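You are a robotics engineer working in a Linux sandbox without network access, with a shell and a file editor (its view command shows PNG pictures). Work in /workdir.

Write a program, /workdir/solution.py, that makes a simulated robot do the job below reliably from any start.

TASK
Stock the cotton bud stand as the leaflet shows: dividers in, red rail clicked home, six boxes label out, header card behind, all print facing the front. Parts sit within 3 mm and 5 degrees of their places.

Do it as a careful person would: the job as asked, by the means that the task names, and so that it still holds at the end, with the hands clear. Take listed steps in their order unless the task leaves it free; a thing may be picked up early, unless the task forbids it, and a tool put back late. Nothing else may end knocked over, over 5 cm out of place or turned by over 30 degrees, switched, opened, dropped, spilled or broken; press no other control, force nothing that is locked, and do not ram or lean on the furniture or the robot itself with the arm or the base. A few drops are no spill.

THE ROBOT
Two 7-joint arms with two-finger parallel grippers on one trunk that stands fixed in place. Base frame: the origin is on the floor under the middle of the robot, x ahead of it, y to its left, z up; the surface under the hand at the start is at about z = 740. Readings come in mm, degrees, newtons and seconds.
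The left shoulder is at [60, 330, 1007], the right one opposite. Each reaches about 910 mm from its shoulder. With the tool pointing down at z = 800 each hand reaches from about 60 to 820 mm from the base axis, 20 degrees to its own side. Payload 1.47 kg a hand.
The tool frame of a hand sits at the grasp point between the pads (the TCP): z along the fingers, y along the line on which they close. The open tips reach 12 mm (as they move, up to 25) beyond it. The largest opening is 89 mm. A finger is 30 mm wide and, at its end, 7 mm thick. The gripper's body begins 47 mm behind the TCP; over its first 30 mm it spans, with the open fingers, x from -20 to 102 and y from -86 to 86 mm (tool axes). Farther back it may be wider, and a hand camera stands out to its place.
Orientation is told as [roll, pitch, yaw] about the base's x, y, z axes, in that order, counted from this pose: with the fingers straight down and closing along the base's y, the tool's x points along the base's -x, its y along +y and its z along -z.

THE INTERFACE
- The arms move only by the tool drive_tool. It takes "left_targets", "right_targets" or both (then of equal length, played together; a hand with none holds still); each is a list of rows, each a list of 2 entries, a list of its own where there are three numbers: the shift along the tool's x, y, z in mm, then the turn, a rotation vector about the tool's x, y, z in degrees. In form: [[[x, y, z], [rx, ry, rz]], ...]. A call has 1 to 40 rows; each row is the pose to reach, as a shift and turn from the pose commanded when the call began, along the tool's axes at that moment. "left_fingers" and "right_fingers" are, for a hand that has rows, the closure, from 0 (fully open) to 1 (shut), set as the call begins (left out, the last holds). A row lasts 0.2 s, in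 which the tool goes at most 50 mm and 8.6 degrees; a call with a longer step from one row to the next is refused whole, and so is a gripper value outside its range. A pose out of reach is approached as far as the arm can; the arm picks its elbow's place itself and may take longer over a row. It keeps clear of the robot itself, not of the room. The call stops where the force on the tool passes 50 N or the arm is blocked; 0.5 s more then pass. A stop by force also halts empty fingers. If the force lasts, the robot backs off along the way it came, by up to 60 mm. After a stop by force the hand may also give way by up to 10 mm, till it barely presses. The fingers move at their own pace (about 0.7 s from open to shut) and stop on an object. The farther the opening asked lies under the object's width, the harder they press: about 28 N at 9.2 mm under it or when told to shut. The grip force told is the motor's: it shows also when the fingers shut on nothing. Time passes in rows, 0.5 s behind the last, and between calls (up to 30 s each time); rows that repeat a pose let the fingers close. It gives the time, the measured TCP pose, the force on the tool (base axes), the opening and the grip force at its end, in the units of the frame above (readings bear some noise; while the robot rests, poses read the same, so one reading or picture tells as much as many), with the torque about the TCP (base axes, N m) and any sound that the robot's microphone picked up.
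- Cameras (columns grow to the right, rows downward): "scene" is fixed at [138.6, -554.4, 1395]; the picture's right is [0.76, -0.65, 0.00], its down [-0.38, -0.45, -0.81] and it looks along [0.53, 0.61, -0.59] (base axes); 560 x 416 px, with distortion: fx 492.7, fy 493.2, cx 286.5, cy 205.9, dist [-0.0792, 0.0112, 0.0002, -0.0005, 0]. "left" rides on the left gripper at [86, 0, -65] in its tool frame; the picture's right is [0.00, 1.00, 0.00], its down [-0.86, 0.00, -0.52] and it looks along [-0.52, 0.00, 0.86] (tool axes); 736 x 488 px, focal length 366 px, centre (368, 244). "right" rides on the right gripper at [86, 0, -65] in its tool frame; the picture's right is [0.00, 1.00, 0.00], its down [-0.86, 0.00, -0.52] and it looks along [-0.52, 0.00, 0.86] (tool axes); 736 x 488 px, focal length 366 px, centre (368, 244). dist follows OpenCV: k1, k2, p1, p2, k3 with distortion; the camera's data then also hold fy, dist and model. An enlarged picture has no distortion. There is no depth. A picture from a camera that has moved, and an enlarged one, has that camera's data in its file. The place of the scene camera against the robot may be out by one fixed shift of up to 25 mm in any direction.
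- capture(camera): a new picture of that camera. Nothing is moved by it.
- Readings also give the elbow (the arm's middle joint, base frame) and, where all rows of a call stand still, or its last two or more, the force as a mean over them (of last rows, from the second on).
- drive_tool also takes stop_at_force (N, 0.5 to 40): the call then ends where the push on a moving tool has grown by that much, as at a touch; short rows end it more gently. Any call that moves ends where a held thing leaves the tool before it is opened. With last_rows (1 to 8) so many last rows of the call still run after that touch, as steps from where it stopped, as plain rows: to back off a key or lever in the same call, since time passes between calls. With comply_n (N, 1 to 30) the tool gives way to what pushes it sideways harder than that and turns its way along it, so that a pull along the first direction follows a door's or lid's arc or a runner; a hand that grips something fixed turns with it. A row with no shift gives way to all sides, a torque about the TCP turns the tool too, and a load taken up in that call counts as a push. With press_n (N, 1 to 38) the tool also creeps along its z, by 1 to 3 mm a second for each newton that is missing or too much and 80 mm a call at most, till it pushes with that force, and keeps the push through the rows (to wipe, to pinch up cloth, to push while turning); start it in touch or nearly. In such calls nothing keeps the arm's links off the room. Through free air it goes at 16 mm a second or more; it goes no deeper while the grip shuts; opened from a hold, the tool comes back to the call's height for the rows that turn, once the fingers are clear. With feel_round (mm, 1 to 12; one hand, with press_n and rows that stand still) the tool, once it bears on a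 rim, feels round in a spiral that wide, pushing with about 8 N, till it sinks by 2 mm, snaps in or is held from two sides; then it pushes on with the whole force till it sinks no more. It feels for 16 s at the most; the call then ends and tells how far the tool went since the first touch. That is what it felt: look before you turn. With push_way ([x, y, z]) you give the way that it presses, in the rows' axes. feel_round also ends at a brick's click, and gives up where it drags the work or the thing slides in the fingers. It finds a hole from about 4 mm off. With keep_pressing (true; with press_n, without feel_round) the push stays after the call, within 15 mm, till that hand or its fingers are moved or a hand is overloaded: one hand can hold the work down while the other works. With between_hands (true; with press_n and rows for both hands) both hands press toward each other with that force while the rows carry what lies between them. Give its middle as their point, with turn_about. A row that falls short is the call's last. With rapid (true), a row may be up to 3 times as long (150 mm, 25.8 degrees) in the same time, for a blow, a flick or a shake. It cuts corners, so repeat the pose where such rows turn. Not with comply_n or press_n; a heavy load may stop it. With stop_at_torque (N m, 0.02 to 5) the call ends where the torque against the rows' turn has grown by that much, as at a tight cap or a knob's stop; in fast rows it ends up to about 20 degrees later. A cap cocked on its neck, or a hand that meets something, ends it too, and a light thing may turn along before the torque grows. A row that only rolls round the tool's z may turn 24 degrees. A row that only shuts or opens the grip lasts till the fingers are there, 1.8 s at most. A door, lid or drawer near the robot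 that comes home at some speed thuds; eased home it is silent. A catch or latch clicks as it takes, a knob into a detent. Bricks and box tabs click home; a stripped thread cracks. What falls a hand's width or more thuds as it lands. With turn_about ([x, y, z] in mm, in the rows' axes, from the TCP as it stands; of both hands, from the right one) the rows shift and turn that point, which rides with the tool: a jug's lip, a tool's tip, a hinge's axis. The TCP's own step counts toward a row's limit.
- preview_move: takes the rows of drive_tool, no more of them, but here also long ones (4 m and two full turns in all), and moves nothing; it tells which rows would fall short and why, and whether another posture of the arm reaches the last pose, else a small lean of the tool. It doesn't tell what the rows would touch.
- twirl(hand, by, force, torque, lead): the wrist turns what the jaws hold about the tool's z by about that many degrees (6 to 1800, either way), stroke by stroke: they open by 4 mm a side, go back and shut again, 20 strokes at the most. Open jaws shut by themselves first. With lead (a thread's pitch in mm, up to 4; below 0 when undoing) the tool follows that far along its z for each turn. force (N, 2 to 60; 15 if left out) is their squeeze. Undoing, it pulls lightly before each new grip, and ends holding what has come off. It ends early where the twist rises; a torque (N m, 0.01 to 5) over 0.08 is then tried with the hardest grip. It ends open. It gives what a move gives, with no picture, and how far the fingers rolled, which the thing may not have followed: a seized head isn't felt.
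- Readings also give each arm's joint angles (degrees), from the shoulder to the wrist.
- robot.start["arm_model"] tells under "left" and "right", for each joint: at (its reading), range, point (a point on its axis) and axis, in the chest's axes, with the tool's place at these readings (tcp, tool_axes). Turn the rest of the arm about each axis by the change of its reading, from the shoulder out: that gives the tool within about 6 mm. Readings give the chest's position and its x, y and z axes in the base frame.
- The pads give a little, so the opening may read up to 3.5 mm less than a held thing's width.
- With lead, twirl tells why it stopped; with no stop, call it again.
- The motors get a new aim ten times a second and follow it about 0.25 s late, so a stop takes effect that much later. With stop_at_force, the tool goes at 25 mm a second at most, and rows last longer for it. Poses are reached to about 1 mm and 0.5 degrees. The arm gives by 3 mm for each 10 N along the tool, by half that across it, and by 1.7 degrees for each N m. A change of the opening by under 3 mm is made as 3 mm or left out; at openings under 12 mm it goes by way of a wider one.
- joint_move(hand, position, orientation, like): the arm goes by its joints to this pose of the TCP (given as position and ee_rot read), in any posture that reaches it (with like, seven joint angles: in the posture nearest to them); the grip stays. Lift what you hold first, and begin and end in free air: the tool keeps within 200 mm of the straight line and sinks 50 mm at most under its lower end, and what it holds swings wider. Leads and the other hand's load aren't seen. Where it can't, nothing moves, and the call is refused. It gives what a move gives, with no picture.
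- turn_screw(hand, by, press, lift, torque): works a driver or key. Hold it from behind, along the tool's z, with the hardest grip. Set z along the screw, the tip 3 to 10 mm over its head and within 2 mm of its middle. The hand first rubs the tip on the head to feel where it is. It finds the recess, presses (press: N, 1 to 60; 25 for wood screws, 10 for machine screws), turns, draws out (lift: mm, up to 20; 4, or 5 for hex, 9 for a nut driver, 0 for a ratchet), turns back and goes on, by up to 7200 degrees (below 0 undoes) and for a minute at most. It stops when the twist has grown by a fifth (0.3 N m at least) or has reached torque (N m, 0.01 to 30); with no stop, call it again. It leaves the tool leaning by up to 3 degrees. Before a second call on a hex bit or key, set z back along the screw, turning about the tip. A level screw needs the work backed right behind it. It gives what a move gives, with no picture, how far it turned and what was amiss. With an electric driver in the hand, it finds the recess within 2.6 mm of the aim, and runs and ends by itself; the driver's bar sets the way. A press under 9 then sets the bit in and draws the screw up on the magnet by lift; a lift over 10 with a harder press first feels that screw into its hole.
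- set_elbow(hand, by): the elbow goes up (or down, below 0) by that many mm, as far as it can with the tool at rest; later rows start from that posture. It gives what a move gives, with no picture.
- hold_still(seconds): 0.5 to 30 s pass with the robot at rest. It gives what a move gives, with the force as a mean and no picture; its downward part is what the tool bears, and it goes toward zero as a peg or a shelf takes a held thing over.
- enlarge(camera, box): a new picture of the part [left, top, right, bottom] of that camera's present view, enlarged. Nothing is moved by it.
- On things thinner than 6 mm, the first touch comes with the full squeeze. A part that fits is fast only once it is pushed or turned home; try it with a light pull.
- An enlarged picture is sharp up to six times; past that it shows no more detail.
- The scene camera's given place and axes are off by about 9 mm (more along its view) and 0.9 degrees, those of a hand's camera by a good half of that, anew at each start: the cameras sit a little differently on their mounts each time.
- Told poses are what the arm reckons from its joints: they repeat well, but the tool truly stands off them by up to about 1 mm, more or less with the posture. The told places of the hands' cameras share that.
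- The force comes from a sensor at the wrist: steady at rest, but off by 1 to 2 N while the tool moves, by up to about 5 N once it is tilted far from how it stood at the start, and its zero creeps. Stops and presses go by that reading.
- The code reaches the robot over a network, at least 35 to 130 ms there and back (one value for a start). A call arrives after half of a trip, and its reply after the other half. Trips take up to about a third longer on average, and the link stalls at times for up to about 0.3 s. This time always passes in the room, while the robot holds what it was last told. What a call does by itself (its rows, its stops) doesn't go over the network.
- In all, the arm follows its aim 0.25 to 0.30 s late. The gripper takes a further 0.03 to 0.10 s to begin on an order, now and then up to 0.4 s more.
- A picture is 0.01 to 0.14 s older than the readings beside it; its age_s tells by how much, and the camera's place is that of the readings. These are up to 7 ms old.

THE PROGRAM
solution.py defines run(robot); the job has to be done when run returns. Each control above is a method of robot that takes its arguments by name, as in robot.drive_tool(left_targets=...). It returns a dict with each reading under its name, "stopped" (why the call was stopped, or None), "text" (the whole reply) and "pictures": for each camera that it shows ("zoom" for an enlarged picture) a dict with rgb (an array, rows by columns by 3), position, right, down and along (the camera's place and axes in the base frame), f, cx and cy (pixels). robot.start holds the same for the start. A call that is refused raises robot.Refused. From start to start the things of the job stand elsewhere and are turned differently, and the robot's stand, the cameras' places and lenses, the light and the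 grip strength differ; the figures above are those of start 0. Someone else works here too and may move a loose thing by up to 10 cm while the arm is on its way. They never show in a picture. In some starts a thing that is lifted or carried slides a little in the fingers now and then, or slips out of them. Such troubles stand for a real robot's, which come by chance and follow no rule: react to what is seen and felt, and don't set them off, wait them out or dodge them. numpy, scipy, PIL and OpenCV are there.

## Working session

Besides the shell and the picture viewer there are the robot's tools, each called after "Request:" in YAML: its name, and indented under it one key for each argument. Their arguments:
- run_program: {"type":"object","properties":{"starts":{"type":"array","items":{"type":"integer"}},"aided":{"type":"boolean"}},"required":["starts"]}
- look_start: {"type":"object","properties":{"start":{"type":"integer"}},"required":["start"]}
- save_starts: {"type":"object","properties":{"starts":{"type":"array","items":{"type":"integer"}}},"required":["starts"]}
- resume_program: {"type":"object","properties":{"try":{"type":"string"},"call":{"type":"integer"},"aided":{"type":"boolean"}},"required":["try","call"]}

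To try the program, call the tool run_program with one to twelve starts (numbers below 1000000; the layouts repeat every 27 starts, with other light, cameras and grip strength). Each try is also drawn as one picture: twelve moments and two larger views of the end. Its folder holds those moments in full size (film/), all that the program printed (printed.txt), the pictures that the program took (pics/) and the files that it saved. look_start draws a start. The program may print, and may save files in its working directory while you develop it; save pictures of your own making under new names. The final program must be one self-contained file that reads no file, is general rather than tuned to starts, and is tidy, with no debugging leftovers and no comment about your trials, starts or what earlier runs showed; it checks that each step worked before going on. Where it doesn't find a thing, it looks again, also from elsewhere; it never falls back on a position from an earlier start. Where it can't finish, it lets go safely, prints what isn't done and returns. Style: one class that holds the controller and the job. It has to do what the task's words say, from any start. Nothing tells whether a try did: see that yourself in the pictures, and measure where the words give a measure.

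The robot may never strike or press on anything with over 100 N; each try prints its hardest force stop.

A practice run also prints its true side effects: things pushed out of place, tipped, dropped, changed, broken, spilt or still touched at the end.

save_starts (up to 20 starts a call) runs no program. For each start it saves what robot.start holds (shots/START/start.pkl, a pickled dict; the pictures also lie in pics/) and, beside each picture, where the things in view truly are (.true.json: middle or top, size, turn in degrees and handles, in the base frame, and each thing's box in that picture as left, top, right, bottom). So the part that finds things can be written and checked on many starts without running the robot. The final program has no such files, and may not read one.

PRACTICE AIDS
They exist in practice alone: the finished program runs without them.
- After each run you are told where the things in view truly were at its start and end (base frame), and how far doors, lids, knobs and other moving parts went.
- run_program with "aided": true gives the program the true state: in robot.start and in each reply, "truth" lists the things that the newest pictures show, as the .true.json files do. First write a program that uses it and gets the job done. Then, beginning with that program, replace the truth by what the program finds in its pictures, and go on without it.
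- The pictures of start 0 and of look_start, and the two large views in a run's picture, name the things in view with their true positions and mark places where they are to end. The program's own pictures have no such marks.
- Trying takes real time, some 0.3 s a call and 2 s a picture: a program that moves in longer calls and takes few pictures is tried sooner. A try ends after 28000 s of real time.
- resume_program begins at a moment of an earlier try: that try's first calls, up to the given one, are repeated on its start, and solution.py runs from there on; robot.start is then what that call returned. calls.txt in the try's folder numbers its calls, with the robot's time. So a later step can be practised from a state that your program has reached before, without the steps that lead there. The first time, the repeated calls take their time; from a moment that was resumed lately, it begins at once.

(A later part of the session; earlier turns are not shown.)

```bash
cd /workdir && cat src/h_job.py src/g_mending.py
```

```text
    # ---- The job ----

    def sits(self, slot, views):
        """The pose in the stand of a slot's part if the views show it in its place, print to the front; or None."""
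        part, place, foot = slot.part, self.things['stand'].pose @ slot.place, 12 * Z
        slack = (2, 2, 2, 1, 1, 1) if part.kind == 'box' else (2, 0.3, 2, 1, 1, 0.2)
        seen, = self.refine([moved(part, pose=place, pivot=foot, slack=np.array(slack))], views, 1.5, 2,
                            place @ shift(*foot) @ turn(Y, 90))
        self.note('check', seen, to_step(inv(place) @ seen.pose), self.printed(seen, views))
        mm, degrees = gap(place @ shift(z=38), self.right_way_round(seen, views) @ shift(z=38))
        return slot.place @ inv(place) @ seen.pose if seen.score > 0.55 and mm < 3.4 and degrees < 4 else None

    def admit(self, slot, views):
        """Makes a slot's part one with the stand if the views show it in its place; tells whether they do."""
        slot.sits = self.sits(slot, views)
        slot.part.lost = slot.sits is None
        if slot.part.lost:
            self.things[slot.part.name] = slot.part
        else:
            self.things.pop(slot.part.name, None)
        self.restock()
        return not slot.part.lost

    def restock(self):
        parts = [(slot.part.model, slot.sits) for slot in self.slots if slot.sits is not None]
        self.things['stand'].model = stocked(parts)

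    def fetch(self, slot):
        """Picks up a part for a slot, or does what has to come first; a part that went astray goes first."""
        parts = [thing for thing in self.things.values() if thing.kind == slot.kind]
        for some in [[part] for part in parts if part.astray] + [[part for part in parts if not part.astray]]:
            plan = self.choose(some, self.ways_into(slot))
            if plan:
                return self.lift(plan)
            some = sorted((part for part in some if part.astray or self.staged.count(part.name) < 3),
                          key=lambda part: centre(part)[0])
            for part in some:
                if part.rest == 'card rest' and part.kind == 'divider' and self.card_in_rest():
                    return self.slide_card()
                ways = self.spots(part) if part.kind == 'box' else [Record(poses=[shift(z=120) @ part.pose], cost=0)]
                plan = self.choose([part], ways, 25, anyhow=True)
                if plan:
                    self.staged += [part.name] * (not part.astray)
                    self.lift(plan)
                    return self.set_down(plan.put) if part.kind == 'box' else None
            for part in (part for part in some if not part.rest):
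                for hand in self.hands_for(part):
                    move = self.plan_drag(hand, part)
                    if move:
                        return self.drag(hand, part, move)
        raise RuntimeError(f'no {slot.kind} can be brought to its place')

    def fill(self, slot):
        """Gets a part into a slot, changing the hold on it till one serves."""
        if slot is self.slots[3] and not self.held and self.setbacks < 3:
            self.draw_stand()
        for _ in range(7):
            if not self.held:
                self.fetch(slot)
            elif self.held.askew or self.held.part.kind != slot.kind:
                self.set_down()
            elif self.way_for_held(self.ways_into(slot)):
                return self.insert(slot)
            elif slot.kind == 'box':
                self.set_down()
            else:
                self.hand_over(slot)
        raise RuntimeError(f'no hold on a {slot.kind} serves')

    def inspect(self):
        """Looks the stocked stand over from both sides; a box or card that is not in its place counts as lost."""
        for hand in HANDS:
            self.watch(hand)
        views = self.sight_stand('left')
        for slot in self.slots[3:]:
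            slot.sits = None
            self.restock()
            self.admit(slot, views)
        self.inspected = True

    def advance(self):
        """Does the next step of the job; tells whether the job is done."""
        if not self.surveyed:
            self.take_stock()
            return False
        for slot in self.slots:
            if slot.part and slot.sits is None:
                slot.part.lost = True
        for thing in list(self.things.values()):
            if thing.lost:
                self.find_again(thing)
        for slot in self.slots:
            if slot.sits is None:
                self.inspected = False
                self.fill(slot)
                return False
        if not self.inspected:
            self.inspect()
            return False
        for hand in HANDS:
            self.go_home(hand)
        return True

    def give_up(self):
        """Sets down what is held, takes the hands clear, and tells what is not done."""
        if self.held:
            with suppress(RuntimeError, self.robot.Refused):
                self.set_down()
        if self.held:
            with suppress(RuntimeError, self.robot.Refused):
                self.drive(self.held.hand, shift(z=-500) @ self.aimed[self.held.hand], pace=5, touch=4)
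        if self.held:
            with suppress(RuntimeError, self.robot.Refused):
                self.let_go(self.held, min(self.held.grasp.width + 14, 88))
        for hand in HANDS:
            with suppress(RuntimeError, self.robot.Refused):
                self.go_home(hand)
        print('Not done:', ', '.join(slot.kind for slot in self.slots if slot.sits is None) or 'the last look')

    def work(self):
        """Does step after step, and tries again after a setback, but not without end."""
        for _ in range(50):
            try:
                if self.setbacks:
                    self.back_off()
                if self.advance():
                    print('The stand is stocked.')
                    return
                self.setbacks, self.failed = 0, []
            except (RuntimeError, self.robot.Refused) as trouble:
                print(f'Setback: {trouble}.')
                self.setbacks += 1
                if self.setbacks > 7:
                    break
        self.give_up()

    def note(self, *things):
        pass


def run(robot):
    Stocker(robot).work()

    # ---- Finding what was moved or fell ----

    def lay(self, part, pose):
        """Notes where a part was let go or found, away from its rest."""
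        standing = part.kind == 'box' and pose[2, 2] > 0.998 and abs(pose[2, 3] - TABLE) < 3
        vars(part).update(vars(self.thing(part.kind, pose, part.name)), before=part.before or moved(part))
        if not standing:
            steep = np.abs(pose[2, :3])
            vars(part).update(astray=True, pivot=part.model.middle, slack=np.r_[4 - 3.5 * steep, 0.15 + 3.85 * steep])

    def back_off(self):
        """Lets things come to rest, and raises a hand that is down among them."""
        self.settle(1.5)
        for hand in HANDS:
            mover, around = self.traveller(hand).bulk, self.obstacles(hand)
            if self.tool(hand)[2, 3] < TABLE + 230:
                for way in (60 * Z, -40 * self.tool(hand)[:3, 2]):
                    tools = between(self.aimed[hand], shift(*way) @ self.tool(hand), 10, 5)
                    if clearance(mover, tools, around) > min(clearance(mover, [self.tool(hand)], around) - 1.5, 3):
                        self.play(hand, tools, touch=8)
                        break

    def circle(self, target, round_):
        """Views of a place from all sides that the nearer free hand gets to."""
        hand = 'left' if target[1] > self.things['stand'].pose[1, 3] - 60 else 'right'
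        hand = OTHER[hand] if self.holds(hand) else hand
        self.watch(OTHER[hand])
        self.prepare(hand, FULL_OPENING)
        views = []
        for bearing, out in ((-110, 200), (-50, 210), (10, 230), (65, 210), (125, 170), (0, 20)):
            eye = target + carry(turn(Z, -SIDE[hand] * (bearing + 25 * round_)), (-out, 0, 350 - out / 3))
            with suppress(RuntimeError):
                views.append(self.look(hand, target, eye + 70 * (round_ % 2) * Z, 180))
        if len(views) < 3:
            raise RuntimeError(f'the {hand} camera has too few places to look from')
        return views

    def review(self, views):
        """Follows the things that have moved a little; gives those that no longer show where they were."""
        missed = []
        for thing in self.things.values():
            if thing.lost or thing.kind == 'leaflet' or self.held and self.held.part is thing:
                continue
            copies = [moved(thing)]
            self.fit(copies, views)
            if copies[0].count > 200:
                if copies[0].score < 0.65:
                    copies = self.refine(self.group(thing), views, 20, 9)
                if copies[0].score > 0.6:
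                    for copy in copies:
                        self.things[copy.name].pose = copy.pose
                else:
                    missed.append(thing)
        return missed

    def massive(self, group, slots=True):
        """The other things that a group cannot reach into; the leaflet is hollow, and a plate goes into slots."""
        names, thin = [thing.name for thing in group] + ['leaflet'], slots and group[0].kind in RUB
        return [other for other in self.things.values()
                if not other.lost and other.name not in names and (other.kind in LIFT or not thin)]

    def fits_in(self, group):
        """Whether things, as found, stay out of the others."""
        solids = np.vstack([solids_of(self.massive(group, slots=False)), bulk(self.fences, 1e4).solids])
        return all(distance(centre(thing), solids) > 0 for thing in group) and all(
            clearance(thing.model, [inv(other.pose) @ thing.pose], other.model) > -4
            for thing, other in product(group, self.massive(group)))

    def find_slid(self, thing, views):
        """Looks for a thing, with its rest, standing nearby on the table; tells whether it is there."""
        base = levelled(thing.pose)
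        x, y = base[:2, 3]
        if thing.kind == 'box':
            group, yaws = [self.thing('box', name=thing.name)], np.arange(0, 360, 10)
        else:
            group = [moved(each, inv(base)) for each in self.group(thing)]
            yaws = np.degrees(np.arctan2(base[1, 0], base[0, 0])) + np.arange(-30, 31, 3)
        for copies in self.search(group, views, ((x - 150, x + 150), (y - 150, y + 150)), yaws):
            copies = [self.either_way(copy, views)[0] if copy.kind == 'divider' and copy.score < 0.68 else copy
                      for copy in copies]
            self.note('slid?', *copies)
            if (copies[0].count > 80 and all(copy.score > 0.68 for copy in copies if copy.count > 80)
                    and self.fits_in(copies) and self.right_way_round(copies[0], views)[2, 2] > 0):
                for copy in self.seat(copies, views):
                    vars(self.things[copy.name]).update(vars(copy), lost=False, sought=0)
                return True
        return False

    @staticmethod
    def segments(view):
        """The straight edges in a view, each as the pixels of its ends."""
        red, green, _ = cv2.split(view.image)
        detector = cv2.createLineSegmentDetector(cv2.LSD_REFINE_STD, 0.8, 0.8, 1.2)
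        found = [detector.detect(np.clip(channel, 0, 255).astype(np.uint8))[0]
                 for channel in (190 * np.sqrt(view.image.mean(2)), 128 + 80 * (red - green))]
        ends = np.vstack([each for each in found if each is not None]).reshape(-1, 2, 2) + 0.125
        return ends[np.linalg.norm(ends[:, 1] - ends[:, 0], axis=1) > 16]

    @staticmethod
    def crossings(views, segments):
        """The stretches of line over the table that a segment of one view and one of another would share."""
        eyes = [view.camera[:3, 3] for view in views]
        rays = [np.dstack([(ends - view.centre) / view.f, np.ones((len(ends), 2))]) @ view.camera[:3, :3].T
                for view, ends in zip(views, segments)]
        planes, found = [unit(np.cross(ray[:, 0], ray[:, 1])) for ray in rays], []
        for i, j in combinations(range(len(views)), 2):
            a, b = np.nonzero(np.abs(planes[i] @ planes[j].T) < 0.94)
            along, ends = unit(np.cross(planes[i][a], planes[j][b]))[:, None], []
            for own, other, ray, plane in ((i, j, rays[i][a], planes[j][b]), (j, i, rays[j][b], planes[i][a])):
                depth = (plane @ (eyes[other] - eyes[own]))[:, None] / ((ray * plane[:, None]).sum(2) + 1e-9)
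                ends.append(eyes[own] + ray * depth[..., None])
            spans = np.sort(((ends - ends[0][:, :1]) * along).sum(3), axis=2)
            shared = np.column_stack([spans[..., 0].max(0), spans[..., 1].min(0)])
            lines = ends[0][:, :1] + shared[..., None] * along
            found.append(lines[(np.diff(shared)[:, 0] > np.maximum(14, 0.3 * np.ptp(spans, axis=(0, 2))))
                               & (np.abs(lines - (600, 0, TABLE + 116)) < (420, 750, 115)).all((1, 2))])
        return np.vstack(found)

    def strokes(self, views):
        """The straight edges in space that three views or more agree on and no known thing explains."""
        segments = [self.segments(view) for view in views]
        lines = self.crossings(views, segments)
        nearest, agreement = np.zeros((2, len(lines), len(views)))
        for (k, ends), first in product(enumerate(segments), range(0, len(lines), 1000)):
            some, along = slice(first, first + 1000), ends[:, 1] - ends[:, 0]
            pixels = np.float32(self.project(views[k], lines[some])[0].transpose(1, 0, 2))
            u, v = (pixels @ np.float32(axis.T) - np.float32((ends[:, 0] * axis).sum(1))
                    for axis in (unit(along), unit(along[:, ::-1] * (-1, 1))))
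            overlap = np.minimum(u.max(0), np.linalg.norm(along, axis=1)) - np.maximum(u.min(0), 0)
            match = np.clip(2 * overlap / (np.abs(u[0] - u[1]) + 1), 0, 1) / (1 + (v ** 2).sum(0) ** 2 / 9)
            nearest[some, k], agreement[some, k] = match.argmax(1), match.max(1)
        worth = (agreement.sum(1) - 2) * np.linalg.norm(lines[:, 1] - lines[:, 0], axis=1) ** 0.25
        solids, used, chosen = self.screens([]), set(), []
        for i in np.argsort(-worth)[:(agreement.sum(1) > 2.6).sum()]:
            own = {(k, nearest[i, k]) for k in np.nonzero(agreement[i] > 0.45)[0]} - used
            if len(own) > 2:
                used |= own
                if np.median(distance(np.linspace(*lines[i], 7), solids)) > 2.2:
                    chosen.append(i)
        return lines[chosen]

    @staticmethod
    def angles(lines):
        """For each two lines at an angle: a frame where they pass, and their angle, gap and extents from there."""
        frames, measures = [], []
        for (p, p_end), (q, q_end) in product(lines, lines):
            a, b = unit(p_end - p), unit(q_end - q)
            if abs(a @ b) < 0.87:
                normal = unit(np.cross(a, b))
                s, t, apart = np.linalg.solve(np.column_stack([a, -b, normal]), q - p)
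                frames.append(frame(a, np.cross(normal, a), normal, p + s * a + apart / 2 * normal))
                measures.append((np.degrees(np.arccos(a @ b)), apart, s, t, (p_end - p) @ a - s, (q_end - q) @ b - t))
        return np.reshape(frames, (-1, 4, 4)), np.reshape(measures, (-1, 6))

    def guesses(self, model, lines):
        """The poses in which two edges of a shape cover two of these lines, those first that cover more."""
        frames, measures = self.angles(np.vstack([model.lines, model.lines[:, ::-1]]))
        poses = [frames[:0]]
        for seen, measure in zip(*self.angles(lines[:110])):
            spare = measures - measure
            poses.append(seen @ inv(frames[(np.abs(spare[:, :2]) < (4, 2.5)).all(1) & (spare[:, 2:] > -7).all(1)]))
        poses = np.concatenate(poses)
        poses = poses[(poses[:, 2, :3] @ model.corners.T).min(1) + poses[:, 2, 3] > TABLE - 4]
        if not len(poses):
            return poses
        rounded = np.c_[poses[:, :3] @ (*model.middle, 1) / 4, poses[:, :3, :2].reshape(-1, 6) * 12].round()
        poses = poses[np.unique(rounded, axis=0, return_index=True)[1]]
        seen, own = (np.vstack([np.linspace(a, b, int(np.linalg.norm(b - a) / step) + 2) for a, b in each])
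                     for each, step in ((lines, 5), (model.lines, 12)))
        misses = KDTree(seen).query([carry(pose, own) for pose in poses], distance_upper_bound=4)[0]
        return poses[np.argsort(-np.clip(4.5 - misses, 0, 2).sum(1))]

    def leaning(self, thing, views):
        """Copies of a thing in the poses that the straight edges in the views suggest, the likeliest first."""
        model, solids, rated = thing.model, self.screens([]), []
        core = model.middle + 0.85 * (model.rims[::3] - model.middle)
        massive = solids_of(self.massive([thing]))
        free = (pose for pose in self.guesses(model, self.strokes(views))
                if distance(carry(pose, core), massive).min() > -8)
        for pose in islice(free, 250):
            guess = moved(thing, pose=pose)
            hits = self.scan([guess], views, shift(*centre(guess)), np.zeros((1, 2)), [0], 0, solids)
            rated.append((hits[0][0], guess))
        return [guess for _, guess in sorted(rated, key=lambda each: -each[0])]

    def lying(self, thing, views):
        """Copies of a thing where it seems to lie nearby on one of its sides, the likeliest first."""
        area, found = centre(thing)[:2, None] + (-200, 200), []
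        for axis, degrees in [(X, 90), (X, -90)] + [(Y, 90), (Y, -90), (X, 180)] * (thing.kind == 'box'):
            pose, guess = turn(axis, degrees) @ shift(*-thing.model.middle), moved(thing)
            self.lay(guess, shift(z=-TABLE) @ grounded(pose, thing.model))
            found += [copy for copy, in self.search([guess], views, area, np.arange(0, 360, 9), tries=4)]
        return sorted(found, key=lambda copy: -copy.score)

    def find_fallen(self, thing, views):
        """Looks for a thing that may lean or lie anyhow; tells whether it is there."""
        for source in (self.leaning, self.lying):
            found = []
            for guess in source(thing, views):
                if len(found) < 12 and all(max(gap(guess.pose, other.pose)) > 6 for other in found):
                    guess = moved(guess, pivot=thing.model.middle, slack=FREE)
                    self.fit([guess], views, (6, 4, 3))
                    guess.pose = self.right_way_round(guess, views, 0.1)
                    self.fit([guess], views, (4, 3, 2, 2))
                    found.append(guess)
            for guess in sorted(found, key=lambda guess: -guess.score * guess.count / (guess.count + 100)):
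                self.note('fallen?', guess)
                if guess.score > 0.64 and guess.count > 150 and self.fits_in([guess]):
                    self.lay(thing, guess.pose)
                    return True
        return False

    def locate(self, thing, views):
        """Finds a lost thing in the views: in its place after all, standing as before, or fallen."""
        for slot in self.slots:
            if slot.part is thing and self.admit(slot, views):
                return True
        former = thing.before if thing.astray and thing.kind != 'box' else thing
        found = self.find_slid(former, views) or thing.kind in LIFT and self.find_fallen(thing, views)
        for slot in self.slots:
            if found and slot.part is thing:
                slot.part = None
        return found

    def sort_out(self, thing, views):
        """Finds a lost thing and what it may have knocked about; tells whether the thing itself is found."""
        doubtful = [other for other in self.review(views) if other.kind != 'stand']
        for other in doubtful:
            other.lost = True
        found = self.locate(thing, views)
        for other in doubtful:
            other.lost = False
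        for other in self.review(views):
            other.lost = True
            self.locate(other, views)
            other.lost = False
        return found

    def find_again(self, thing):
        """Looks for a lost thing, each time from or at another place."""
        around = ((0, 0), (0, 0), (-170, 0), (-40, 190), (-40, -190))[thing.sought % 5]
        views = self.circle(np.r_[centre(thing)[:2] + around, TABLE + 40], thing.sought)
        thing.sought += 1
        if not self.sort_out(thing, views):
            raise RuntimeError(f'the {thing.name} is not to be found')

    # ---- Drawing a part into the open ----

    def pulls(self, hand, part):
        """Free shifts of a part along the table, those first that end nearer to the arm and with more room."""
        beside = joined([(thing.model, thing.pose) for thing in self.things.values() if thing is not part]
                        + [(bulk(self.fences, 1e4), np.eye(4))])
        first, found = clearance(part.model, [part.pose], beside), []
        for bearing in range(0, 360, 20):
            for length in range(10, 150, 10):
                pull = carry(turn(Z, bearing), length * X)
                room = clearance(part.model, [shift(*pull) @ part.pose], beside, 40)
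                if room < min(first - 3, 4):
                    break
                reach = np.linalg.norm((centre(part) + pull - self.arms[hand].points[0])[:2])
                if length in (50, 90, 140):
                    found.append((max(reach - 560, 0) / 40 - room / 15 + length / 200, pull))
        return [pull for _, pull in sorted(found, key=lambda each: each[0])]

    def plan_drag(self, hand, part):
        """Poses in which shut fingertips come down on a part's top, draw it along and rise again; or None."""
        around, outward = self.obstacles(hand, part.name, arm=False), centre(part) - self.arms[hand].points[0]
        facing = turn(Z, np.degrees(np.arctan2(outward[1], outward[0])))
        tools = np.array([shift(z=15 * np.sin(np.radians(tilt))) @ facing @ turn(Z, yaw) @ turn(Y, -tilt)
                          @ frame(*TOOL_DOWN, 0 * X) @ turn(Z, spin) @ shift(z=-fingertip(0))
                          for tilt, yaw, spin in product(range(0, 61, 10), (0, 25, -25, 50, -50), (180, 0))])
        for pull in self.pulls(hand, part)[:6]:
            column = centre(part) + 12 * unit(pull) + np.outer(np.arange(100), Z)
            top = column[np.argmax(distance(column, solids_of([part])) > 0)]
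            way = Record(poses=[shift(*top + step) for step in (30 * Z, 0 * Z, pull, pull + 30 * Z)], cost=0)
            costs = self.effort(hand, way, tools)
            moves = (Record(tools=[pose @ tools[i] for pose in way.poses], pull=pull)
                     for i in np.argsort(costs)[:np.isfinite(costs).sum()])
            free = (move for move in moves if clearance(gripper(0), through(move.tools, 15, 5), around) > 2)
            move = self.reachable(hand, islice(free, 8), around)
            if move:
                return move
        return None

    def drag(self, hand, part, move):
        """Draws a part along the table and looks where it has come to lie."""
        self.go_home(OTHER[hand])
        self.prepare(hand, 0)
        self.travel(hand, move.tools[0], move.posture)
        if not self.drive(hand, shift(z=-6) @ move.tools[1], pace=3, touch=3):
            start = self.aimed[hand]
            self.play(hand, between(start, shift(*move.pull) @ start, 5, 5), press_n=4,
                      push_way=(-start[2, :3]).tolist())
            part.pose = shift(*(self.tool(hand) - start)[:2, 3]) @ part.pose
            self.aimed[hand] = self.tool(hand)
        part.lost = True
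        self.drive(hand, shift(z=35) @ self.aimed[hand], pace=8)
        self.find_again(part)

    # ---- Changing the hold ----

    def meeting(self, grasp):
        """Where both hands can hold the held part, the other one with this grasp: each one's pose and posture."""
        giver, part = self.held.hand, self.held.part
        grips = {giver: self.held.grasp, OTHER[giver]: grasp}
        left, right = (grips[hand].tool for hand in HANDS)
        facing = Rotation.align_vectors([(0, -1, -0.8), (0, 1, -0.8), Y], [
            unit(left[:3, 2]), unit(right[:3, 2]), (left - right)[:3, 3] / 200 + 1e-3])[0].as_matrix()
        around = self.obstacles(giver, arm=False)
        for pitch, yaw, ahead in product((-30, 0, -60, 30, -85), (0, 25, -25), (480, 400, 560)):
            pose = (shift(ahead, 0, TABLE + 340) @ turn(Z, yaw) @ turn(Y, pitch) @ frame(*facing.T, 0 * X)
                    @ shift(*-(left + right)[:3, 3] / 2))
            tools = {hand: [pose @ grips[hand].tool @ shift(z=-back) for back in (0, 90)] for hand in HANDS}
            if clearance(part.model, [pose], around, 30) < 30:
                continue
            first = self.posture_for(giver, tools[giver], around)
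            if first is None:
                continue
            beside = joined([(around, np.eye(4)), (self.limb(giver, first, grips[giver].width), np.eye(4))])
            second = self.posture_for(OTHER[giver], tools[OTHER[giver]][::-1], beside)
            if second is not None:
                return (tools[giver][0], first), (tools[OTHER[giver]][1], second)
        return None

    def handovers(self, slot):
        """Grasps for the free hand beside the holding one; last come those that only leave the part's top free."""
        held, taker, ways = self.held, OTHER[self.held.hand], self.ways_into(slot)
        giver = joined([(gripper(held.grasp.width + 14), held.grasp.tool)])
        around = self.obstacles(taker, held.part.name, arm=False)
        options = [grasp for grasp in grasps(slot.kind, True)
                   if grasp.width == held.part.model.thickness and grasp.depth > 12]
        tools = np.array([grasp.tool for grasp in options])
        interim = tools[:, 2, 2] > 0.2
        costs = np.where(interim, 50, self.effort(taker, ways[0], tools)) + [grasp.cost for grasp in options]
        for i in np.argsort(costs)[:np.isfinite(costs).sum()]:
            entry = between(tools[i] @ shift(z=-90), tools[i], 15, 5)
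            mover = gripper(options[i].width + 20)
            if (clearance(mover, entry, giver, 18) >= 18 and clearance(mover, entry[-1:], held.part.model) >= 8
                    and (interim[i] or self.way_for(taker, slot.kind, options[i], ways, around, 3))):
                yield options[i]

    def hand_over(self, slot):
        """Passes the held plate to the other hand."""
        giver, part, taker = self.held.hand, self.held.part, OTHER[self.held.hand]
        for grasp in islice(self.handovers(slot), 3 * max(self.setbacks - 1, 0), 60):
            meeting = self.meeting(grasp)
            if meeting:
                break
        else:
            raise RuntimeError(f'the {part.name} cannot be handed over')
        self.note('hand over', to_step(self.held.grasp.tool), to_step(grasp.tool))
        self.go_home(taker)
        self.fingers(taker, grasp.width + 20)
        self.travel(giver, *meeting[0])
        self.travel(taker, *meeting[1])
        self.settle()
        self.regard([self.picture(giver), self.picture(taker)])
        held, tool = self.held, part.pose @ grasp.tool
        if gap(self.tool(taker), tool @ shift(z=-90))[1] > 30:
            raise RuntimeError(f'the {part.name} is held another way round')
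        take = Record(tools=[tool @ shift(z=-90), tool], opening=grasp.width + 20, way=Record(lean=0))
        self.move(taker, take.tools[0], pace=6, touch=6)
        self.pinch(taker, part, grasp, take)
        self.let_go(held, held.grasp.width + 14)
        self.go_home(giver)
```

Request:
run_program:
  starts: [105,106,107,108,109,110,111,112,113,114,115,116]
  aided: true

```text
start 105: the program ran to its end; ended at 1025 s after 503 calls; force stops 0; side effects: none; picture: runs/046_start105/film.png
truly, at the start (base frame, mm): cotton bud stand middle [639.0, -57.0, 780.0], turned -87.0 degrees; lane divider middle [643.0, 358.0, 798.0], turned 20.0 degrees; lane divider middle [582.0, -449.0, 798.0], turned 30.0 degrees; header card middle [630.0, 396.0, 841.0], turned 20.0 degrees; new bud box middle [548.0, 233.0, 778.0], turned -94.0 degrees; new bud box middle [624.0, 209.0, 778.0], turned 82.0 degrees; new bud box middle [796.0, 170.0, 778.0], turned -69.0 degrees; new bud box middle [444.0, -302.0, 778.0], turned 72.0 degrees; new bud box middle [578.0, -318.0, 778.0], turned -92.0 degrees; new bud box middle [698.0, -306.0, 778.0], turned -88.0 degrees; price rail middle [484.0, -41.0, 761.0], turned -95.0 degrees; rail rest middle [484.0, -41.0, 747.0], turned -95.0 degrees; card rest middle [637.0, 377.0, 755.0], turned 20.0 degrees
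truly, at the end (base frame, mm): cotton bud stand middle [639.0, -57.0, 780.0], turned -87.0 degrees; lane divider middle [635.0, 1.0, 799.0], turned 3.0 degrees; lane divider middle [640.0, -115.0, 799.0], turned 3.0 degrees; header card middle [710.0, -55.0, 871.0], turned -87.0 degrees; new bud box middle [659.0, 60.0, 844.0], turned -87.0 degrees; new bud box middle [589.0, 56.0, 796.0], turned -87.0 degrees; new bud box middle [599.0, -173.0, 796.0], turned -87.0 degrees; new bud box middle [594.0, -60.0, 796.0], turned -88.0 degrees; new bud box middle [670.0, -170.0, 844.0], turned -87.0 degrees; new bud box middle [664.0, -55.0, 844.0], turned -88.0 degrees; price rail middle [569.0, -60.0, 762.0], turned -87.0 degrees
Setback: the box 6 slipped out of the fingers.
Setback: the box 6 is not where it was.
The stand is stocked.
cpu 157 calls 503

start 106: the program ran to its end; ended at 1261 s after 682 calls; force stops 0; side effects: none; picture: runs/046_start106/film.png
truly, at the start (base frame, mm): cotton bud stand middle [624.0, 111.0, 780.0], turned -93.0 degrees; lane divider middle [519.0, 487.0, 798.0], turned -4.0 degrees; lane divider middle [649.0, -315.0, 798.0], turned 18.0 degrees; header card middle [522.0, 528.0, 841.0], turned -4.0 degrees; new bud box middle [533.0, 363.0, 778.0], turned -89.0 degrees; new bud box middle [613.0, 380.0, 778.0], turned 111.0 degrees; new bud box middle [704.0, 364.0, 778.0], turned -102.0 degrees; new bud box middle [521.0, -169.0, 778.0], turned 66.0 degrees; new bud box middle [614.0, -192.0, 778.0], turned -91.0 degrees; new bud box middle [804.0, -140.0, 778.0], turned 177.0 degrees; price rail middle [458.0, 97.0, 761.0], turned -99.0 degrees; rail rest middle [458.0, 97.0, 747.0], turned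 -99.0 degrees; divider rest middle [649.0, -315.0, 755.0], turned 18.0 degrees; almond tester middle [520.0, -435.0, 792.0], turned -10.0 degrees; wild fig tester middle [605.0, -425.0, 792.0], turned -78.0 degrees; card rest middle [521.0, 507.0, 755.0], turned -4.0 degrees
truly, at the end (base frame, mm): cotton bud stand middle [624.0, 111.0, 780.0], turned -93.0 degrees; lane divider middle [625.0, 168.0, 798.0], turned -3.0 degrees; lane divider middle [619.0, 54.0, 798.0], turned -3.0 degrees; header card middle [693.0, 107.0, 871.0], turned -93.0 degrees; new bud box middle [655.0, 225.0, 844.0], turned -93.0 degrees; new bud box middle [579.0, 114.0, 796.0], turned -93.0 degrees; new bud box middle [650.0, 111.0, 844.0], turned -93.0 degrees; new bud box middle [574.0, -1.0, 796.0], turned -93.0 degrees; new bud box middle [644.0, -5.0, 844.0], turned -93.0 degrees; new bud box middle [585.0, 227.0, 796.0], turned -93.0 degrees; price rail middle [554.0, 115.0, 762.0], turned -93.0 degrees; almond tester middle [520.0, -435.0, 792.0], turned -10.0 degrees; wild fig tester middle [605.0, -425.0, 792.0], turned -78.0 degrees
Setback: the card does not go in.
Setback: the left hand did not get through.
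Setback: the card does not go in.
The stand is stocked.
cpu 194 calls 682

start 107: the program ran to its end; ended at 812 s after 414 calls; force stops 0; side effects: none; picture: runs/046_start107/film.png
truly, at the start (base frame, mm): cotton bud stand middle [658.0, 43.0, 780.0], turned -84.0 degrees; lane divider middle [516.0, 419.0, 798.0], turned -4.0 degrees; lane divider middle [612.0, -340.0, 798.0], turned 4.0 degrees; header card middle [519.0, 460.0, 841.0], turned -4.0 degrees; new bud box middle [494.0, 321.0, 778.0], turned -71.0 degrees; new bud box middle [610.0, 316.0, 778.0], turned 99.0 degrees; new bud box middle [720.0, 353.0, 778.0], turned -64.0 degrees; new bud box middle [501.0, -194.0, 778.0], turned 92.0 degrees; new bud box middle [586.0, -222.0, 778.0], turned -114.0 degrees; new bud box middle [751.0, -233.0, 778.0], turned -51.0 degrees; price rail middle [464.0, 64.0, 761.0], turned -105.0 degrees; rail rest middle [464.0, 64.0, 747.0], turned -105.0 degrees; card rest middle [517.0, 439.0, 755.0], turned -4.0 degrees
truly, at the end (base frame, mm): cotton bud stand middle [658.0, 43.0, 780.0], turned -84.0 degrees; lane divider middle [650.0, 100.0, 799.0], turned 6.0 degrees; lane divider middle [663.0, -14.0, 799.0], turned 6.0 degrees; header card middle [730.0, 51.0, 871.0], turned -84.0 degrees; new bud box middle [671.0, 160.0, 844.0], turned -83.0 degrees; new bud box middle [615.0, 38.0, 796.0], turned -84.0 degrees; new bud box middle [683.0, 46.0, 844.0], turned -84.0 degrees; new bud box middle [603.0, 153.0, 796.0], turned -84.0 degrees; new bud box middle [696.0, -69.0, 844.0], turned -84.0 degrees; new bud box middle [625.0, -76.0, 796.0], turned -84.0 degrees; price rail middle [589.0, 35.0, 762.0], turned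 -84.0 degrees; almond tester middle [520.0, -485.0, 792.0], turned -10.0 degrees; card rest middle [517.0, 437.0, 755.0], turned -4.0 degrees
The stand is stocked.
cpu 116 calls 414

start 108: the program ran to its end; ended at 876 s after 448 calls; force stops 0; side effects: none; picture: runs/046_start108/film.png
truly, at the start (base frame, mm): cotton bud stand middle [636.0, 110.0, 780.0], turned -93.0 degrees; lane divider middle [631.0, 505.0, 798.0], turned -17.0 degrees; lane divider middle [619.0, -329.0, 798.0], turned -3.0 degrees; header card middle [643.0, 544.0, 841.0], turned -17.0 degrees; new bud box middle [482.0, 357.0, 778.0], turned -167.0 degrees; new bud box middle [593.0, 369.0, 778.0], turned 103.0 degrees; new bud box middle [668.0, 378.0, 778.0], turned -84.0 degrees; new bud box middle [518.0, -187.0, 778.0], turned -27.0 degrees; new bud box middle [630.0, -176.0, 778.0], turned 98.0 degrees; new bud box middle [814.0, -159.0, 778.0], turned -120.0 degrees; price rail middle [463.0, 114.0, 761.0], turned -82.0 degrees; rail rest middle [463.0, 114.0, 747.0], turned -82.0 degrees; divider rest middle [619.0, -329.0, 755.0], turned -3.0 degrees; almond tester middle [520.0, -435.0, 792.0], turned -10.0 degrees; wild fig tester middle [605.0, -425.0, 792.0], turned -78.0 degrees
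truly, at the end (base frame, mm): cotton bud stand middle [636.0, 110.0, 780.0], turned -93.0 degrees; lane divider middle [638.0, 168.0, 799.0], turned -2.0 degrees; lane divider middle [633.0, 53.0, 799.0], turned -3.0 degrees; header card middle [710.0, 106.0, 871.0], turned -93.0 degrees; new bud box middle [667.0, 225.0, 844.0], turned -93.0 degrees; new bud box middle [596.0, 227.0, 796.0], turned -93.0 degrees; new bud box middle [661.0, 110.0, 844.0], turned -93.0 degrees; new bud box middle [656.0, -5.0, 844.0], turned -93.0 degrees; new bud box middle [591.0, 113.0, 796.0], turned -93.0 degrees; new bud box middle [588.0, -2.0, 796.0], turned -93.0 degrees; price rail middle [566.0, 114.0, 762.0], turned -93.0 degrees; almond tester middle [520.0, -435.0, 792.0], turned -10.0 degrees; wild fig tester middle [605.0, -425.0, 792.0], turned -78.0 degrees
The stand is stocked.
cpu 142 calls 448

start 109: the program ran to its end; ended at 915 s after 492 calls; force stops 0; side effects: none; picture: runs/046_start109/film.png
truly, at the start (base frame, mm): cotton bud stand middle [671.0, 47.0, 780.0], turned -84.0 degrees; lane divider middle [714.0, 463.0, 798.0], turned 21.0 degrees; lane divider middle [589.0, -339.0, 798.0], turned -13.0 degrees; header card middle [699.0, 501.0, 841.0], turned 21.0 degrees; new bud box middle [435.0, 305.0, 778.0], turned -82.0 degrees; new bud box middle [515.0, 301.0, 778.0], turned 92.0 degrees; new bud box middle [640.0, 325.0, 778.0], turned -79.0 degrees; new bud box middle [441.0, -208.0, 778.0], turned 80.0 degrees; new bud box middle [627.0, -224.0, 778.0], turned -86.0 degrees; new bud box middle [735.0, -262.0, 778.0], turned -59.0 degrees; price rail middle [465.0, 49.0, 761.0], turned -75.0 degrees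; large wash carton middle [400.0, 728.0, 807.0], turned -96.0 degrees; price card middle [290.0, 730.0, 776.0], turned -180.0 degrees; price card rest middle [290.0, 730.0, 751.0], turned -180.0 degrees; small cream carton middle [500.0, 730.0, 785.0], turned -177.0 degrees; rail rest middle [465.0, 49.0, 747.0], turned -75.0 degrees
truly, at the end (base frame, mm): cotton bud stand middle [671.0, 47.0, 780.0], turned -84.0 degrees; lane divider middle [663.0, 103.0, 799.0], turned 6.0 degrees; lane divider middle [676.0, -10.0, 799.0], turned 6.0 degrees; header card middle [739.0, 55.0, 871.0], turned -84.0 degrees; new bud box middle [695.0, 49.0, 844.0], turned -84.0 degrees; new bud box middle [626.0, 42.0, 796.0], turned -84.0 degrees; new bud box middle [683.0, 164.0, 844.0], turned -84.0 degrees; new bud box middle [615.0, 157.0, 796.0], turned -84.0 degrees; new bud box middle [708.0, -64.0, 844.0], turned -84.0 degrees; new bud box middle [638.0, -72.0, 796.0], turned -84.0 degrees; price rail middle [601.0, 39.0, 762.0], turned -84.0 degrees; almond tester middle [520.0, -485.0, 792.0], turned -10.0 degrees; divider rest middle [589.0, -339.0, 755.0], turned -13.0 degrees
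Setback: the rail slipped out of the fingers.
Setback: the box 6 slipped out of the fingers.
The stand is stocked.
cpu 133 calls 492

start 110: the program ran to its end; ended at 812 s after 442 calls; force stops 0; side effects: none; picture: runs/046_start110/film.png
truly, at the start (base frame, mm): cotton bud stand middle [692.0, 90.0, 780.0], turned -96.0 degrees; lane divider middle [593.0, 492.0, 798.0], turned -14.0 degrees; lane divider middle [631.0, -330.0, 798.0], turned -21.0 degrees; header card middle [603.0, 531.0, 841.0], turned -14.0 degrees; new bud box middle [428.0, 302.0, 778.0], turned -77.0 degrees; new bud box middle [609.0, 367.0, 778.0], turned 101.0 degrees; new bud box middle [753.0, 352.0, 778.0], turned -95.0 degrees; new bud box middle [454.0, -168.0, 778.0], turned 84.0 degrees; new bud box middle [564.0, -189.0, 778.0], turned -127.0 degrees; new bud box middle [685.0, -174.0, 778.0], turned -139.0 degrees; price rail middle [527.0, 101.0, 761.0], turned -84.0 degrees; large wash carton middle [400.0, 778.0, 807.0], turned -96.0 degrees; price card middle [290.0, 780.0, 776.0], turned 180.0 degrees; price card rest middle [290.0, 780.0, 751.0], turned -180.0 degrees; small cream carton middle [500.0, 780.0, 785.0], turned -177.0 degrees; rail rest middle [527.0, 101.0, 747.0], turned -84.0 degrees
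truly, at the end (base frame, mm): cotton bud stand middle [674.0, 88.0, 780.0], turned -89.0 degrees; lane divider middle [672.0, 146.0, 799.0], turned 0.0 degrees; lane divider middle [672.0, 31.0, 799.0], turned 1.0 degrees; header card middle [743.0, 88.0, 871.0], turned -89.0 degrees; new bud box middle [699.0, 89.0, 844.0], turned -89.0 degrees; new bud box middle [627.0, 202.0, 796.0], turned -89.0 degrees; new bud box middle [698.0, 203.0, 844.0], turned -89.0 degrees; new bud box middle [630.0, -27.0, 796.0], turned -89.0 degrees; new bud box middle [631.0, 88.0, 796.0], turned -89.0 degrees; new bud box middle [700.0, -26.0, 844.0], turned -89.0 degrees; price rail middle [604.0, 87.0, 762.0], turned -89.0 degrees; almond tester middle [520.0, -435.0, 792.0], turned -10.0 degrees; wild fig tester middle [605.0, -425.0, 792.0], turned -78.0 degrees
The stand is stocked.
cpu 103 calls 442

start 111: the program ran to its end; ended at 1024 s after 475 calls; force stops 0; side effects: none; picture: runs/046_start111/film.png
truly, at the start (base frame, mm): cotton bud stand middle [633.0, -50.0, 780.0], turned -89.0 degrees; lane divider middle [685.0, 366.0, 798.0], turned 16.0 degrees; lane divider middle [742.0, -439.0, 798.0], turned -30.0 degrees; header card middle [674.0, 405.0, 841.0], turned 16.0 degrees; new bud box middle [476.0, 215.0, 778.0], turned -83.0 degrees; new bud box middle [563.0, 227.0, 778.0], turned 72.0 degrees; new bud box middle [800.0, 216.0, 778.0], turned 31.0 degrees; new bud box middle [503.0, -302.0, 778.0], turned 64.0 degrees; new bud box middle [606.0, -354.0, 778.0], turned -86.0 degrees; new bud box middle [695.0, -299.0, 778.0], turned -109.0 degrees; price rail middle [459.0, -37.0, 761.0], turned -81.0 degrees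; rail rest middle [459.0, -37.0, 747.0], turned -81.0 degrees
truly, at the end (base frame, mm): cotton bud stand middle [633.0, -50.0, 780.0], turned -89.0 degrees; lane divider middle [630.0, 7.0, 798.0], turned 1.0 degrees; lane divider middle [632.0, -108.0, 799.0], turned 1.0 degrees; header card middle [703.0, -49.0, 871.0], turned -89.0 degrees; new bud box middle [657.0, 64.0, 844.0], turned -89.0 degrees; new bud box middle [590.0, -51.0, 796.0], turned -89.0 degrees; new bud box middle [590.0, -165.0, 796.0], turned -89.0 degrees; new bud box middle [586.0, 64.0, 796.0], turned -89.0 degrees; new bud box middle [658.0, -50.0, 844.0], turned -89.0 degrees; new bud box middle [660.0, -166.0, 844.0], turned -89.0 degrees; price rail middle [563.0, -52.0, 762.0], turned -89.0 degrees
Setback: the box 3 slipped out of the fingers.
The stand is stocked.
cpu 200 calls 475

start 112: the program ran to its end; ended at 922 s after 479 calls; force stops 0; side effects: none; picture: runs/046_start112/film.png
truly, at the start (base frame, mm): cotton bud stand middle [679.0, 33.0, 780.0], turned -93.0 degrees; lane divider middle [745.0, 455.0, 798.0], turned 26.0 degrees; lane divider middle [595.0, -375.0, 798.0], turned 17.0 degrees; header card middle [727.0, 491.0, 841.0], turned 26.0 degrees; new bud box middle [518.0, 348.0, 778.0], turned -131.0 degrees; new bud box middle [613.0, 289.0, 778.0], turned 90.0 degrees; new bud box middle [771.0, 316.0, 778.0], turned -94.0 degrees; new bud box middle [470.0, -210.0, 778.0], turned 62.0 degrees; new bud box middle [586.0, -235.0, 778.0], turned -81.0 degrees; new bud box middle [739.0, -227.0, 778.0], turned -72.0 degrees; price rail middle [517.0, 72.0, 761.0], turned -80.0 degrees; rail rest middle [517.0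, 72.0, 747.0], turned -80.0 degrees
truly, at the end (base frame, mm): cotton bud stand middle [671.0, 32.0, 780.0], turned -90.0 degrees; lane divider middle [670.0, 89.0, 799.0], turned 0.0 degrees; lane divider middle [669.0, -25.0, 799.0], turned 0.0 degrees; header card middle [742.0, 31.0, 871.0], turned -90.0 degrees; new bud box middle [696.0, 32.0, 844.0], turned -90.0 degrees; new bud box middle [696.0, 147.0, 844.0], turned -90.0 degrees; new bud box middle [625.0, -83.0, 796.0], turned -90.0 degrees; new bud box middle [626.0, 146.0, 796.0], turned -90.0 degrees; new bud box middle [696.0, -82.0, 844.0], turned -90.0 degrees; new bud box middle [625.0, 33.0, 796.0], turned -90.0 degrees; price rail middle [601.0, 32.0, 762.0], turned -90.0 degrees; almond tester middle [520.0, -485.0, 792.0], turned -10.0 degrees
The stand is stocked.
cpu 138 calls 479

start 113: the program ran to its end; ended at 840 s after 414 calls; force stops 0; side effects: none; picture: runs/046_start113/film.png
truly, at the start (base frame, mm): cotton bud stand middle [655.0, 134.0, 780.0], turned -95.0 degrees; lane divider middle [649.0, 548.0, 798.0], turned -4.0 degrees; lane divider middle [725.0, -267.0, 798.0], turned -20.0 degrees; header card middle [652.0, 589.0, 841.0], turned -4.0 degrees; new bud box middle [526.0, 424.0, 778.0], turned -106.0 degrees; new bud box middle [618.0, 440.0, 778.0], turned 65.0 degrees; new bud box middle [802.0, 391.0, 778.0], turned -85.0 degrees; new bud box middle [477.0, -121.0, 778.0], turned 59.0 degrees; new bud box middle [615.0, -123.0, 778.0], turned -106.0 degrees; new bud box middle [709.0, -141.0, 778.0], turned -68.0 degrees; price rail middle [516.0, 140.0, 761.0], turned -89.0 degrees; large wash carton middle [400.0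, 828.0, 807.0], turned -96.0 degrees; price card middle [290.0, 830.0, 776.0], turned -180.0 degrees; price card rest middle [290.0, 830.0, 751.0], turned -180.0 degrees; small cream carton middle [500.0, 830.0, 785.0], turned -177.0 degrees; rail rest middle [516.0, 140.0, 747.0], turned -89.0 degrees
truly, at the end (base frame, mm): cotton bud stand middle [655.0, 134.0, 780.0], turned -95.0 degrees; lane divider middle [659.0, 192.0, 798.0], turned -5.0 degrees; lane divider middle [648.0, 77.0, 799.0], turned -5.0 degrees; header card middle [726.0, 128.0, 871.0], turned -95.0 degrees; new bud box middle [679.0, 132.0, 844.0], turned -95.0 degrees; new bud box middle [690.0, 247.0, 844.0], turned -95.0 degrees; new bud box middle [601.0, 24.0, 796.0], turned -95.0 degrees; new bud box middle [621.0, 251.0, 796.0], turned -95.0 degrees; new bud box middle [669.0, 18.0, 844.0], turned -95.0 degrees; new bud box middle [611.0, 139.0, 796.0], turned -95.0 degrees; price rail middle [585.0, 141.0, 762.0], turned -95.0 degrees; almond tester middle [520.0, -385.0, 792.0], turned -10.0 degrees; wild fig tester middle [605.0, -375.0, 792.0], turned -78.0 degrees; almond ticket middle [480.0, -535.0, 771.0], turned -90.0 degrees
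The stand is stocked.
cpu 147 calls 414

start 114: the program ran to its end; ended at 987 s after 491 calls; force stops 0; side effects: none; picture: runs/046_start114/film.png
truly, at the start (base frame, mm): cotton bud stand middle [656.0, 108.0, 780.0], turned -97.0 degrees; lane divider middle [524.0, 493.0, 798.0], turned 13.0 degrees; lane divider middle [484.0, -268.0, 798.0], turned 10.0 degrees; header card middle [514.0, 533.0, 841.0], turned 13.0 degrees; new bud box middle [438.0, 358.0, 778.0], turned -96.0 degrees; new bud box middle [521.0, 367.0, 778.0], turned 97.0 degrees; new bud box middle [832.0, 336.0, 778.0], turned -93.0 degrees; new bud box middle [461.0, -156.0, 778.0], turned -162.0 degrees; new bud box middle [615.0, -173.0, 778.0], turned -93.0 degrees; new bud box middle [713.0, -176.0, 778.0], turned 129.0 degrees; price rail middle [494.0, 82.0, 761.0], turned -83.0 degrees; divider rest middle [484.0, -268.0, 755.0], turned 10.0 degrees; rail rest middle [494.0, 82.0, 747.0], turned -83.0 degrees; card rest middle [519.0, 513.0, 755.0], turned 13.0 degrees
truly, at the end (base frame, mm): cotton bud stand middle [651.0, 107.0, 780.0], turned -95.0 degrees; lane divider middle [655.0, 164.0, 798.0], turned -5.0 degrees; lane divider middle [645.0, 50.0, 799.0], turned -5.0 degrees; header card middle [722.0, 100.0, 871.0], turned -95.0 degrees; new bud box middle [677.0, 105.0, 844.0], turned -95.0 degrees; new bud box middle [687.0, 219.0, 844.0], turned -95.0 degrees; new bud box middle [597.0, -4.0, 796.0], turned -95.0 degrees; new bud box middle [665.0, -9.0, 844.0], turned -95.0 degrees; new bud box middle [608.0, 111.0, 796.0], turned -95.0 degrees; new bud box middle [617.0, 225.0, 796.0], turned -95.0 degrees; price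 rail middle [581.0, 114.0, 762.0], turned -95.0 degrees; almond tester middle [520.0, -435.0, 792.0], turned -10.0 degrees; divider rest middle [484.0, -268.0, 755.0], turned 10.0 degrees; wild fig tester middle [605.0, -425.0, 792.0], turned -78.0 degrees
Setback: the left divider is not where it was.
Setback: the box 1 is not where it was.
The stand is stocked.
cpu 226 calls 491

start 115: the program ran to its end; ended at 831 s after 436 calls; force stops 0; side effects: none; picture: runs/046_start115/film.png
truly, at the start (base frame, mm): cotton bud stand middle [655.0, 117.0, 780.0], turned -88.0 degrees; lane divider middle [552.0, 482.0, 798.0], turned -12.0 degrees; lane divider middle [544.0, -294.0, 798.0], turned -15.0 degrees; header card middle [560.0, 522.0, 841.0], turned -12.0 degrees; new bud box middle [501.0, 355.0, 778.0], turned -177.0 degrees; new bud box middle [613.0, 368.0, 778.0], turned 96.0 degrees; new bud box middle [705.0, 371.0, 778.0], turned -82.0 degrees; new bud box middle [528.0, -150.0, 778.0], turned 72.0 degrees; new bud box middle [625.0, -179.0, 778.0], turned -98.0 degrees; new bud box middle [721.0, -192.0, 778.0], turned -110.0 degrees; price rail middle [475.0, 104.0, 761.0], turned -80.0 degrees; large wash carton middle [400.0, 778.0, 807.0], turned -96.0 degrees; price card middle [290.0, 780.0, 776.0], turned -180.0 degrees; price card rest middle [290.0, 780.0, 751.0], turned -180.0 degrees; small cream carton middle [500.0, 780.0, 785.0], turned -177.0 degrees; rail rest middle [475.0, 104.0, 747.0], turned -80.0 degrees
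truly, at the end (base frame, mm): cotton bud stand middle [655.0, 117.0, 780.0], turned -88.0 degrees; lane divider middle [651.0, 174.0, 799.0], turned 2.0 degrees; lane divider middle [654.0, 59.0, 799.0], turned 2.0 degrees; header card middle [725.0, 119.0, 871.0], turned -88.0 degrees; new bud box middle [676.0, 232.0, 844.0], turned -88.0 degrees; new bud box middle [683.0, 3.0, 844.0], turned -88.0 degrees; new bud box middle [680.0, 118.0, 844.0], turned -88.0 degrees; new bud box middle [606.0, 230.0, 796.0], turned -88.0 degrees; new bud box middle [615.0, 1.0, 796.0], turned -88.0 degrees; new bud box middle [612.0, 115.0, 796.0], turned -88.0 degrees; price rail middle [585.0, 114.0, 762.0], turned -88.0 degrees; almond tester middle [520.0, -435.0, 792.0], turned -10.0 degrees; divider rest middle [544.0, -294.0, 755.0], turned -15.0 degrees; wild fig tester middle [605.0, -425.0, 792.0], turned -78.0 degrees
Setback: the box 4 slipped out of the fingers.
The stand is stocked.
cpu 134 calls 436

start 116: the program ran to its end; ended at 1018 s after 566 calls; force stops 0; side effects: none; picture: runs/046_start116/film.png
truly, at the start (base frame, mm): cotton bud stand middle [716.0, 98.0, 780.0], turned -89.0 degrees; lane divider middle [645.0, 498.0, 798.0], turned 4.0 degrees; lane divider middle [743.0, -321.0, 798.0], turned 30.0 degrees; header card middle [643.0, 538.0, 841.0], turned 4.0 degrees; new bud box middle [541.0, 351.0, 778.0], turned 114.0 degrees; new bud box middle [643.0, 353.0, 778.0], turned 80.0 degrees; new bud box middle [751.0, 372.0, 778.0], turned -87.0 degrees; new bud box middle [520.0, -152.0, 778.0], turned 160.0 degrees; new bud box middle [667.0, -183.0, 778.0], turned -101.0 degrees; new bud box middle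 [852.0, -160.0, 778.0], turned -115.0 degrees; price rail middle [546.0, 94.0, 761.0], turned -98.0 degrees; almond tester middle [570.0, -435.0, 792.0], turned -10.0 degrees; rail rest middle [546.0, 94.0, 747.0], turned -98.0 degrees; wild fig tester middle [655.0, -425.0, 792.0], turned -78.0 degrees; divider rest middle [743.0, -321.0, 755.0], turned 30.0 degrees
truly, at the end (base frame, mm): cotton bud stand middle [701.0, 95.0, 780.0], turned -83.0 degrees; lane divider middle [693.0, 152.0, 799.0], turned 7.0 degrees; lane divider middle [705.0, 37.0, 799.0], turned 7.0 degrees; header card middle [769.0, 104.0, 871.0], turned -83.0 degrees; new bud box middle [725.0, 98.0, 844.0], turned -83.0 degrees; new bud box middle [712.0, 212.0, 844.0], turned -83.0 degrees; new bud box middle [642.0, 204.0, 796.0], turned -83.0 degrees; new bud box middle [657.0, 90.0, 796.0], turned -83.0 degrees; new bud box middle [739.0, -18.0, 844.0], turned -83.0 degrees; new bud box middle [670.0, -24.0, 796.0], turned -83.0 degrees; price rail middle [631.0, 87.0, 762.0], turned -83.0 degrees; leaflet middle [943.0, 140.0, 873.0], turned -97.0 degrees; rail rest middle [546.0, 94.0, 747.0], turned -98.0 degrees; almond tester middle [570.0, -435.0, 792.0], turned -10.0 degrees; card rest middle [644.0, 514.0, 755.0], turned 4.0 degrees
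Setback: the box 6 is not where it was.
Setback: the box 1 is not where it was.
Setback: the box 5 slipped out of the fingers.
Setback: the card slipped out of the fingers.
Setback: the left hand has no free route.
Setback: the left hand has no free route.
Setback: the left hand has no free route.
Setback: the left hand has no free route.
Setback: the left hand has no free route.
Setback: the left hand has no free route.
Setback: the left hand has no free route.
Setback: the left hand has no free route.
Not done: the last look
cpu 140 calls 566
```

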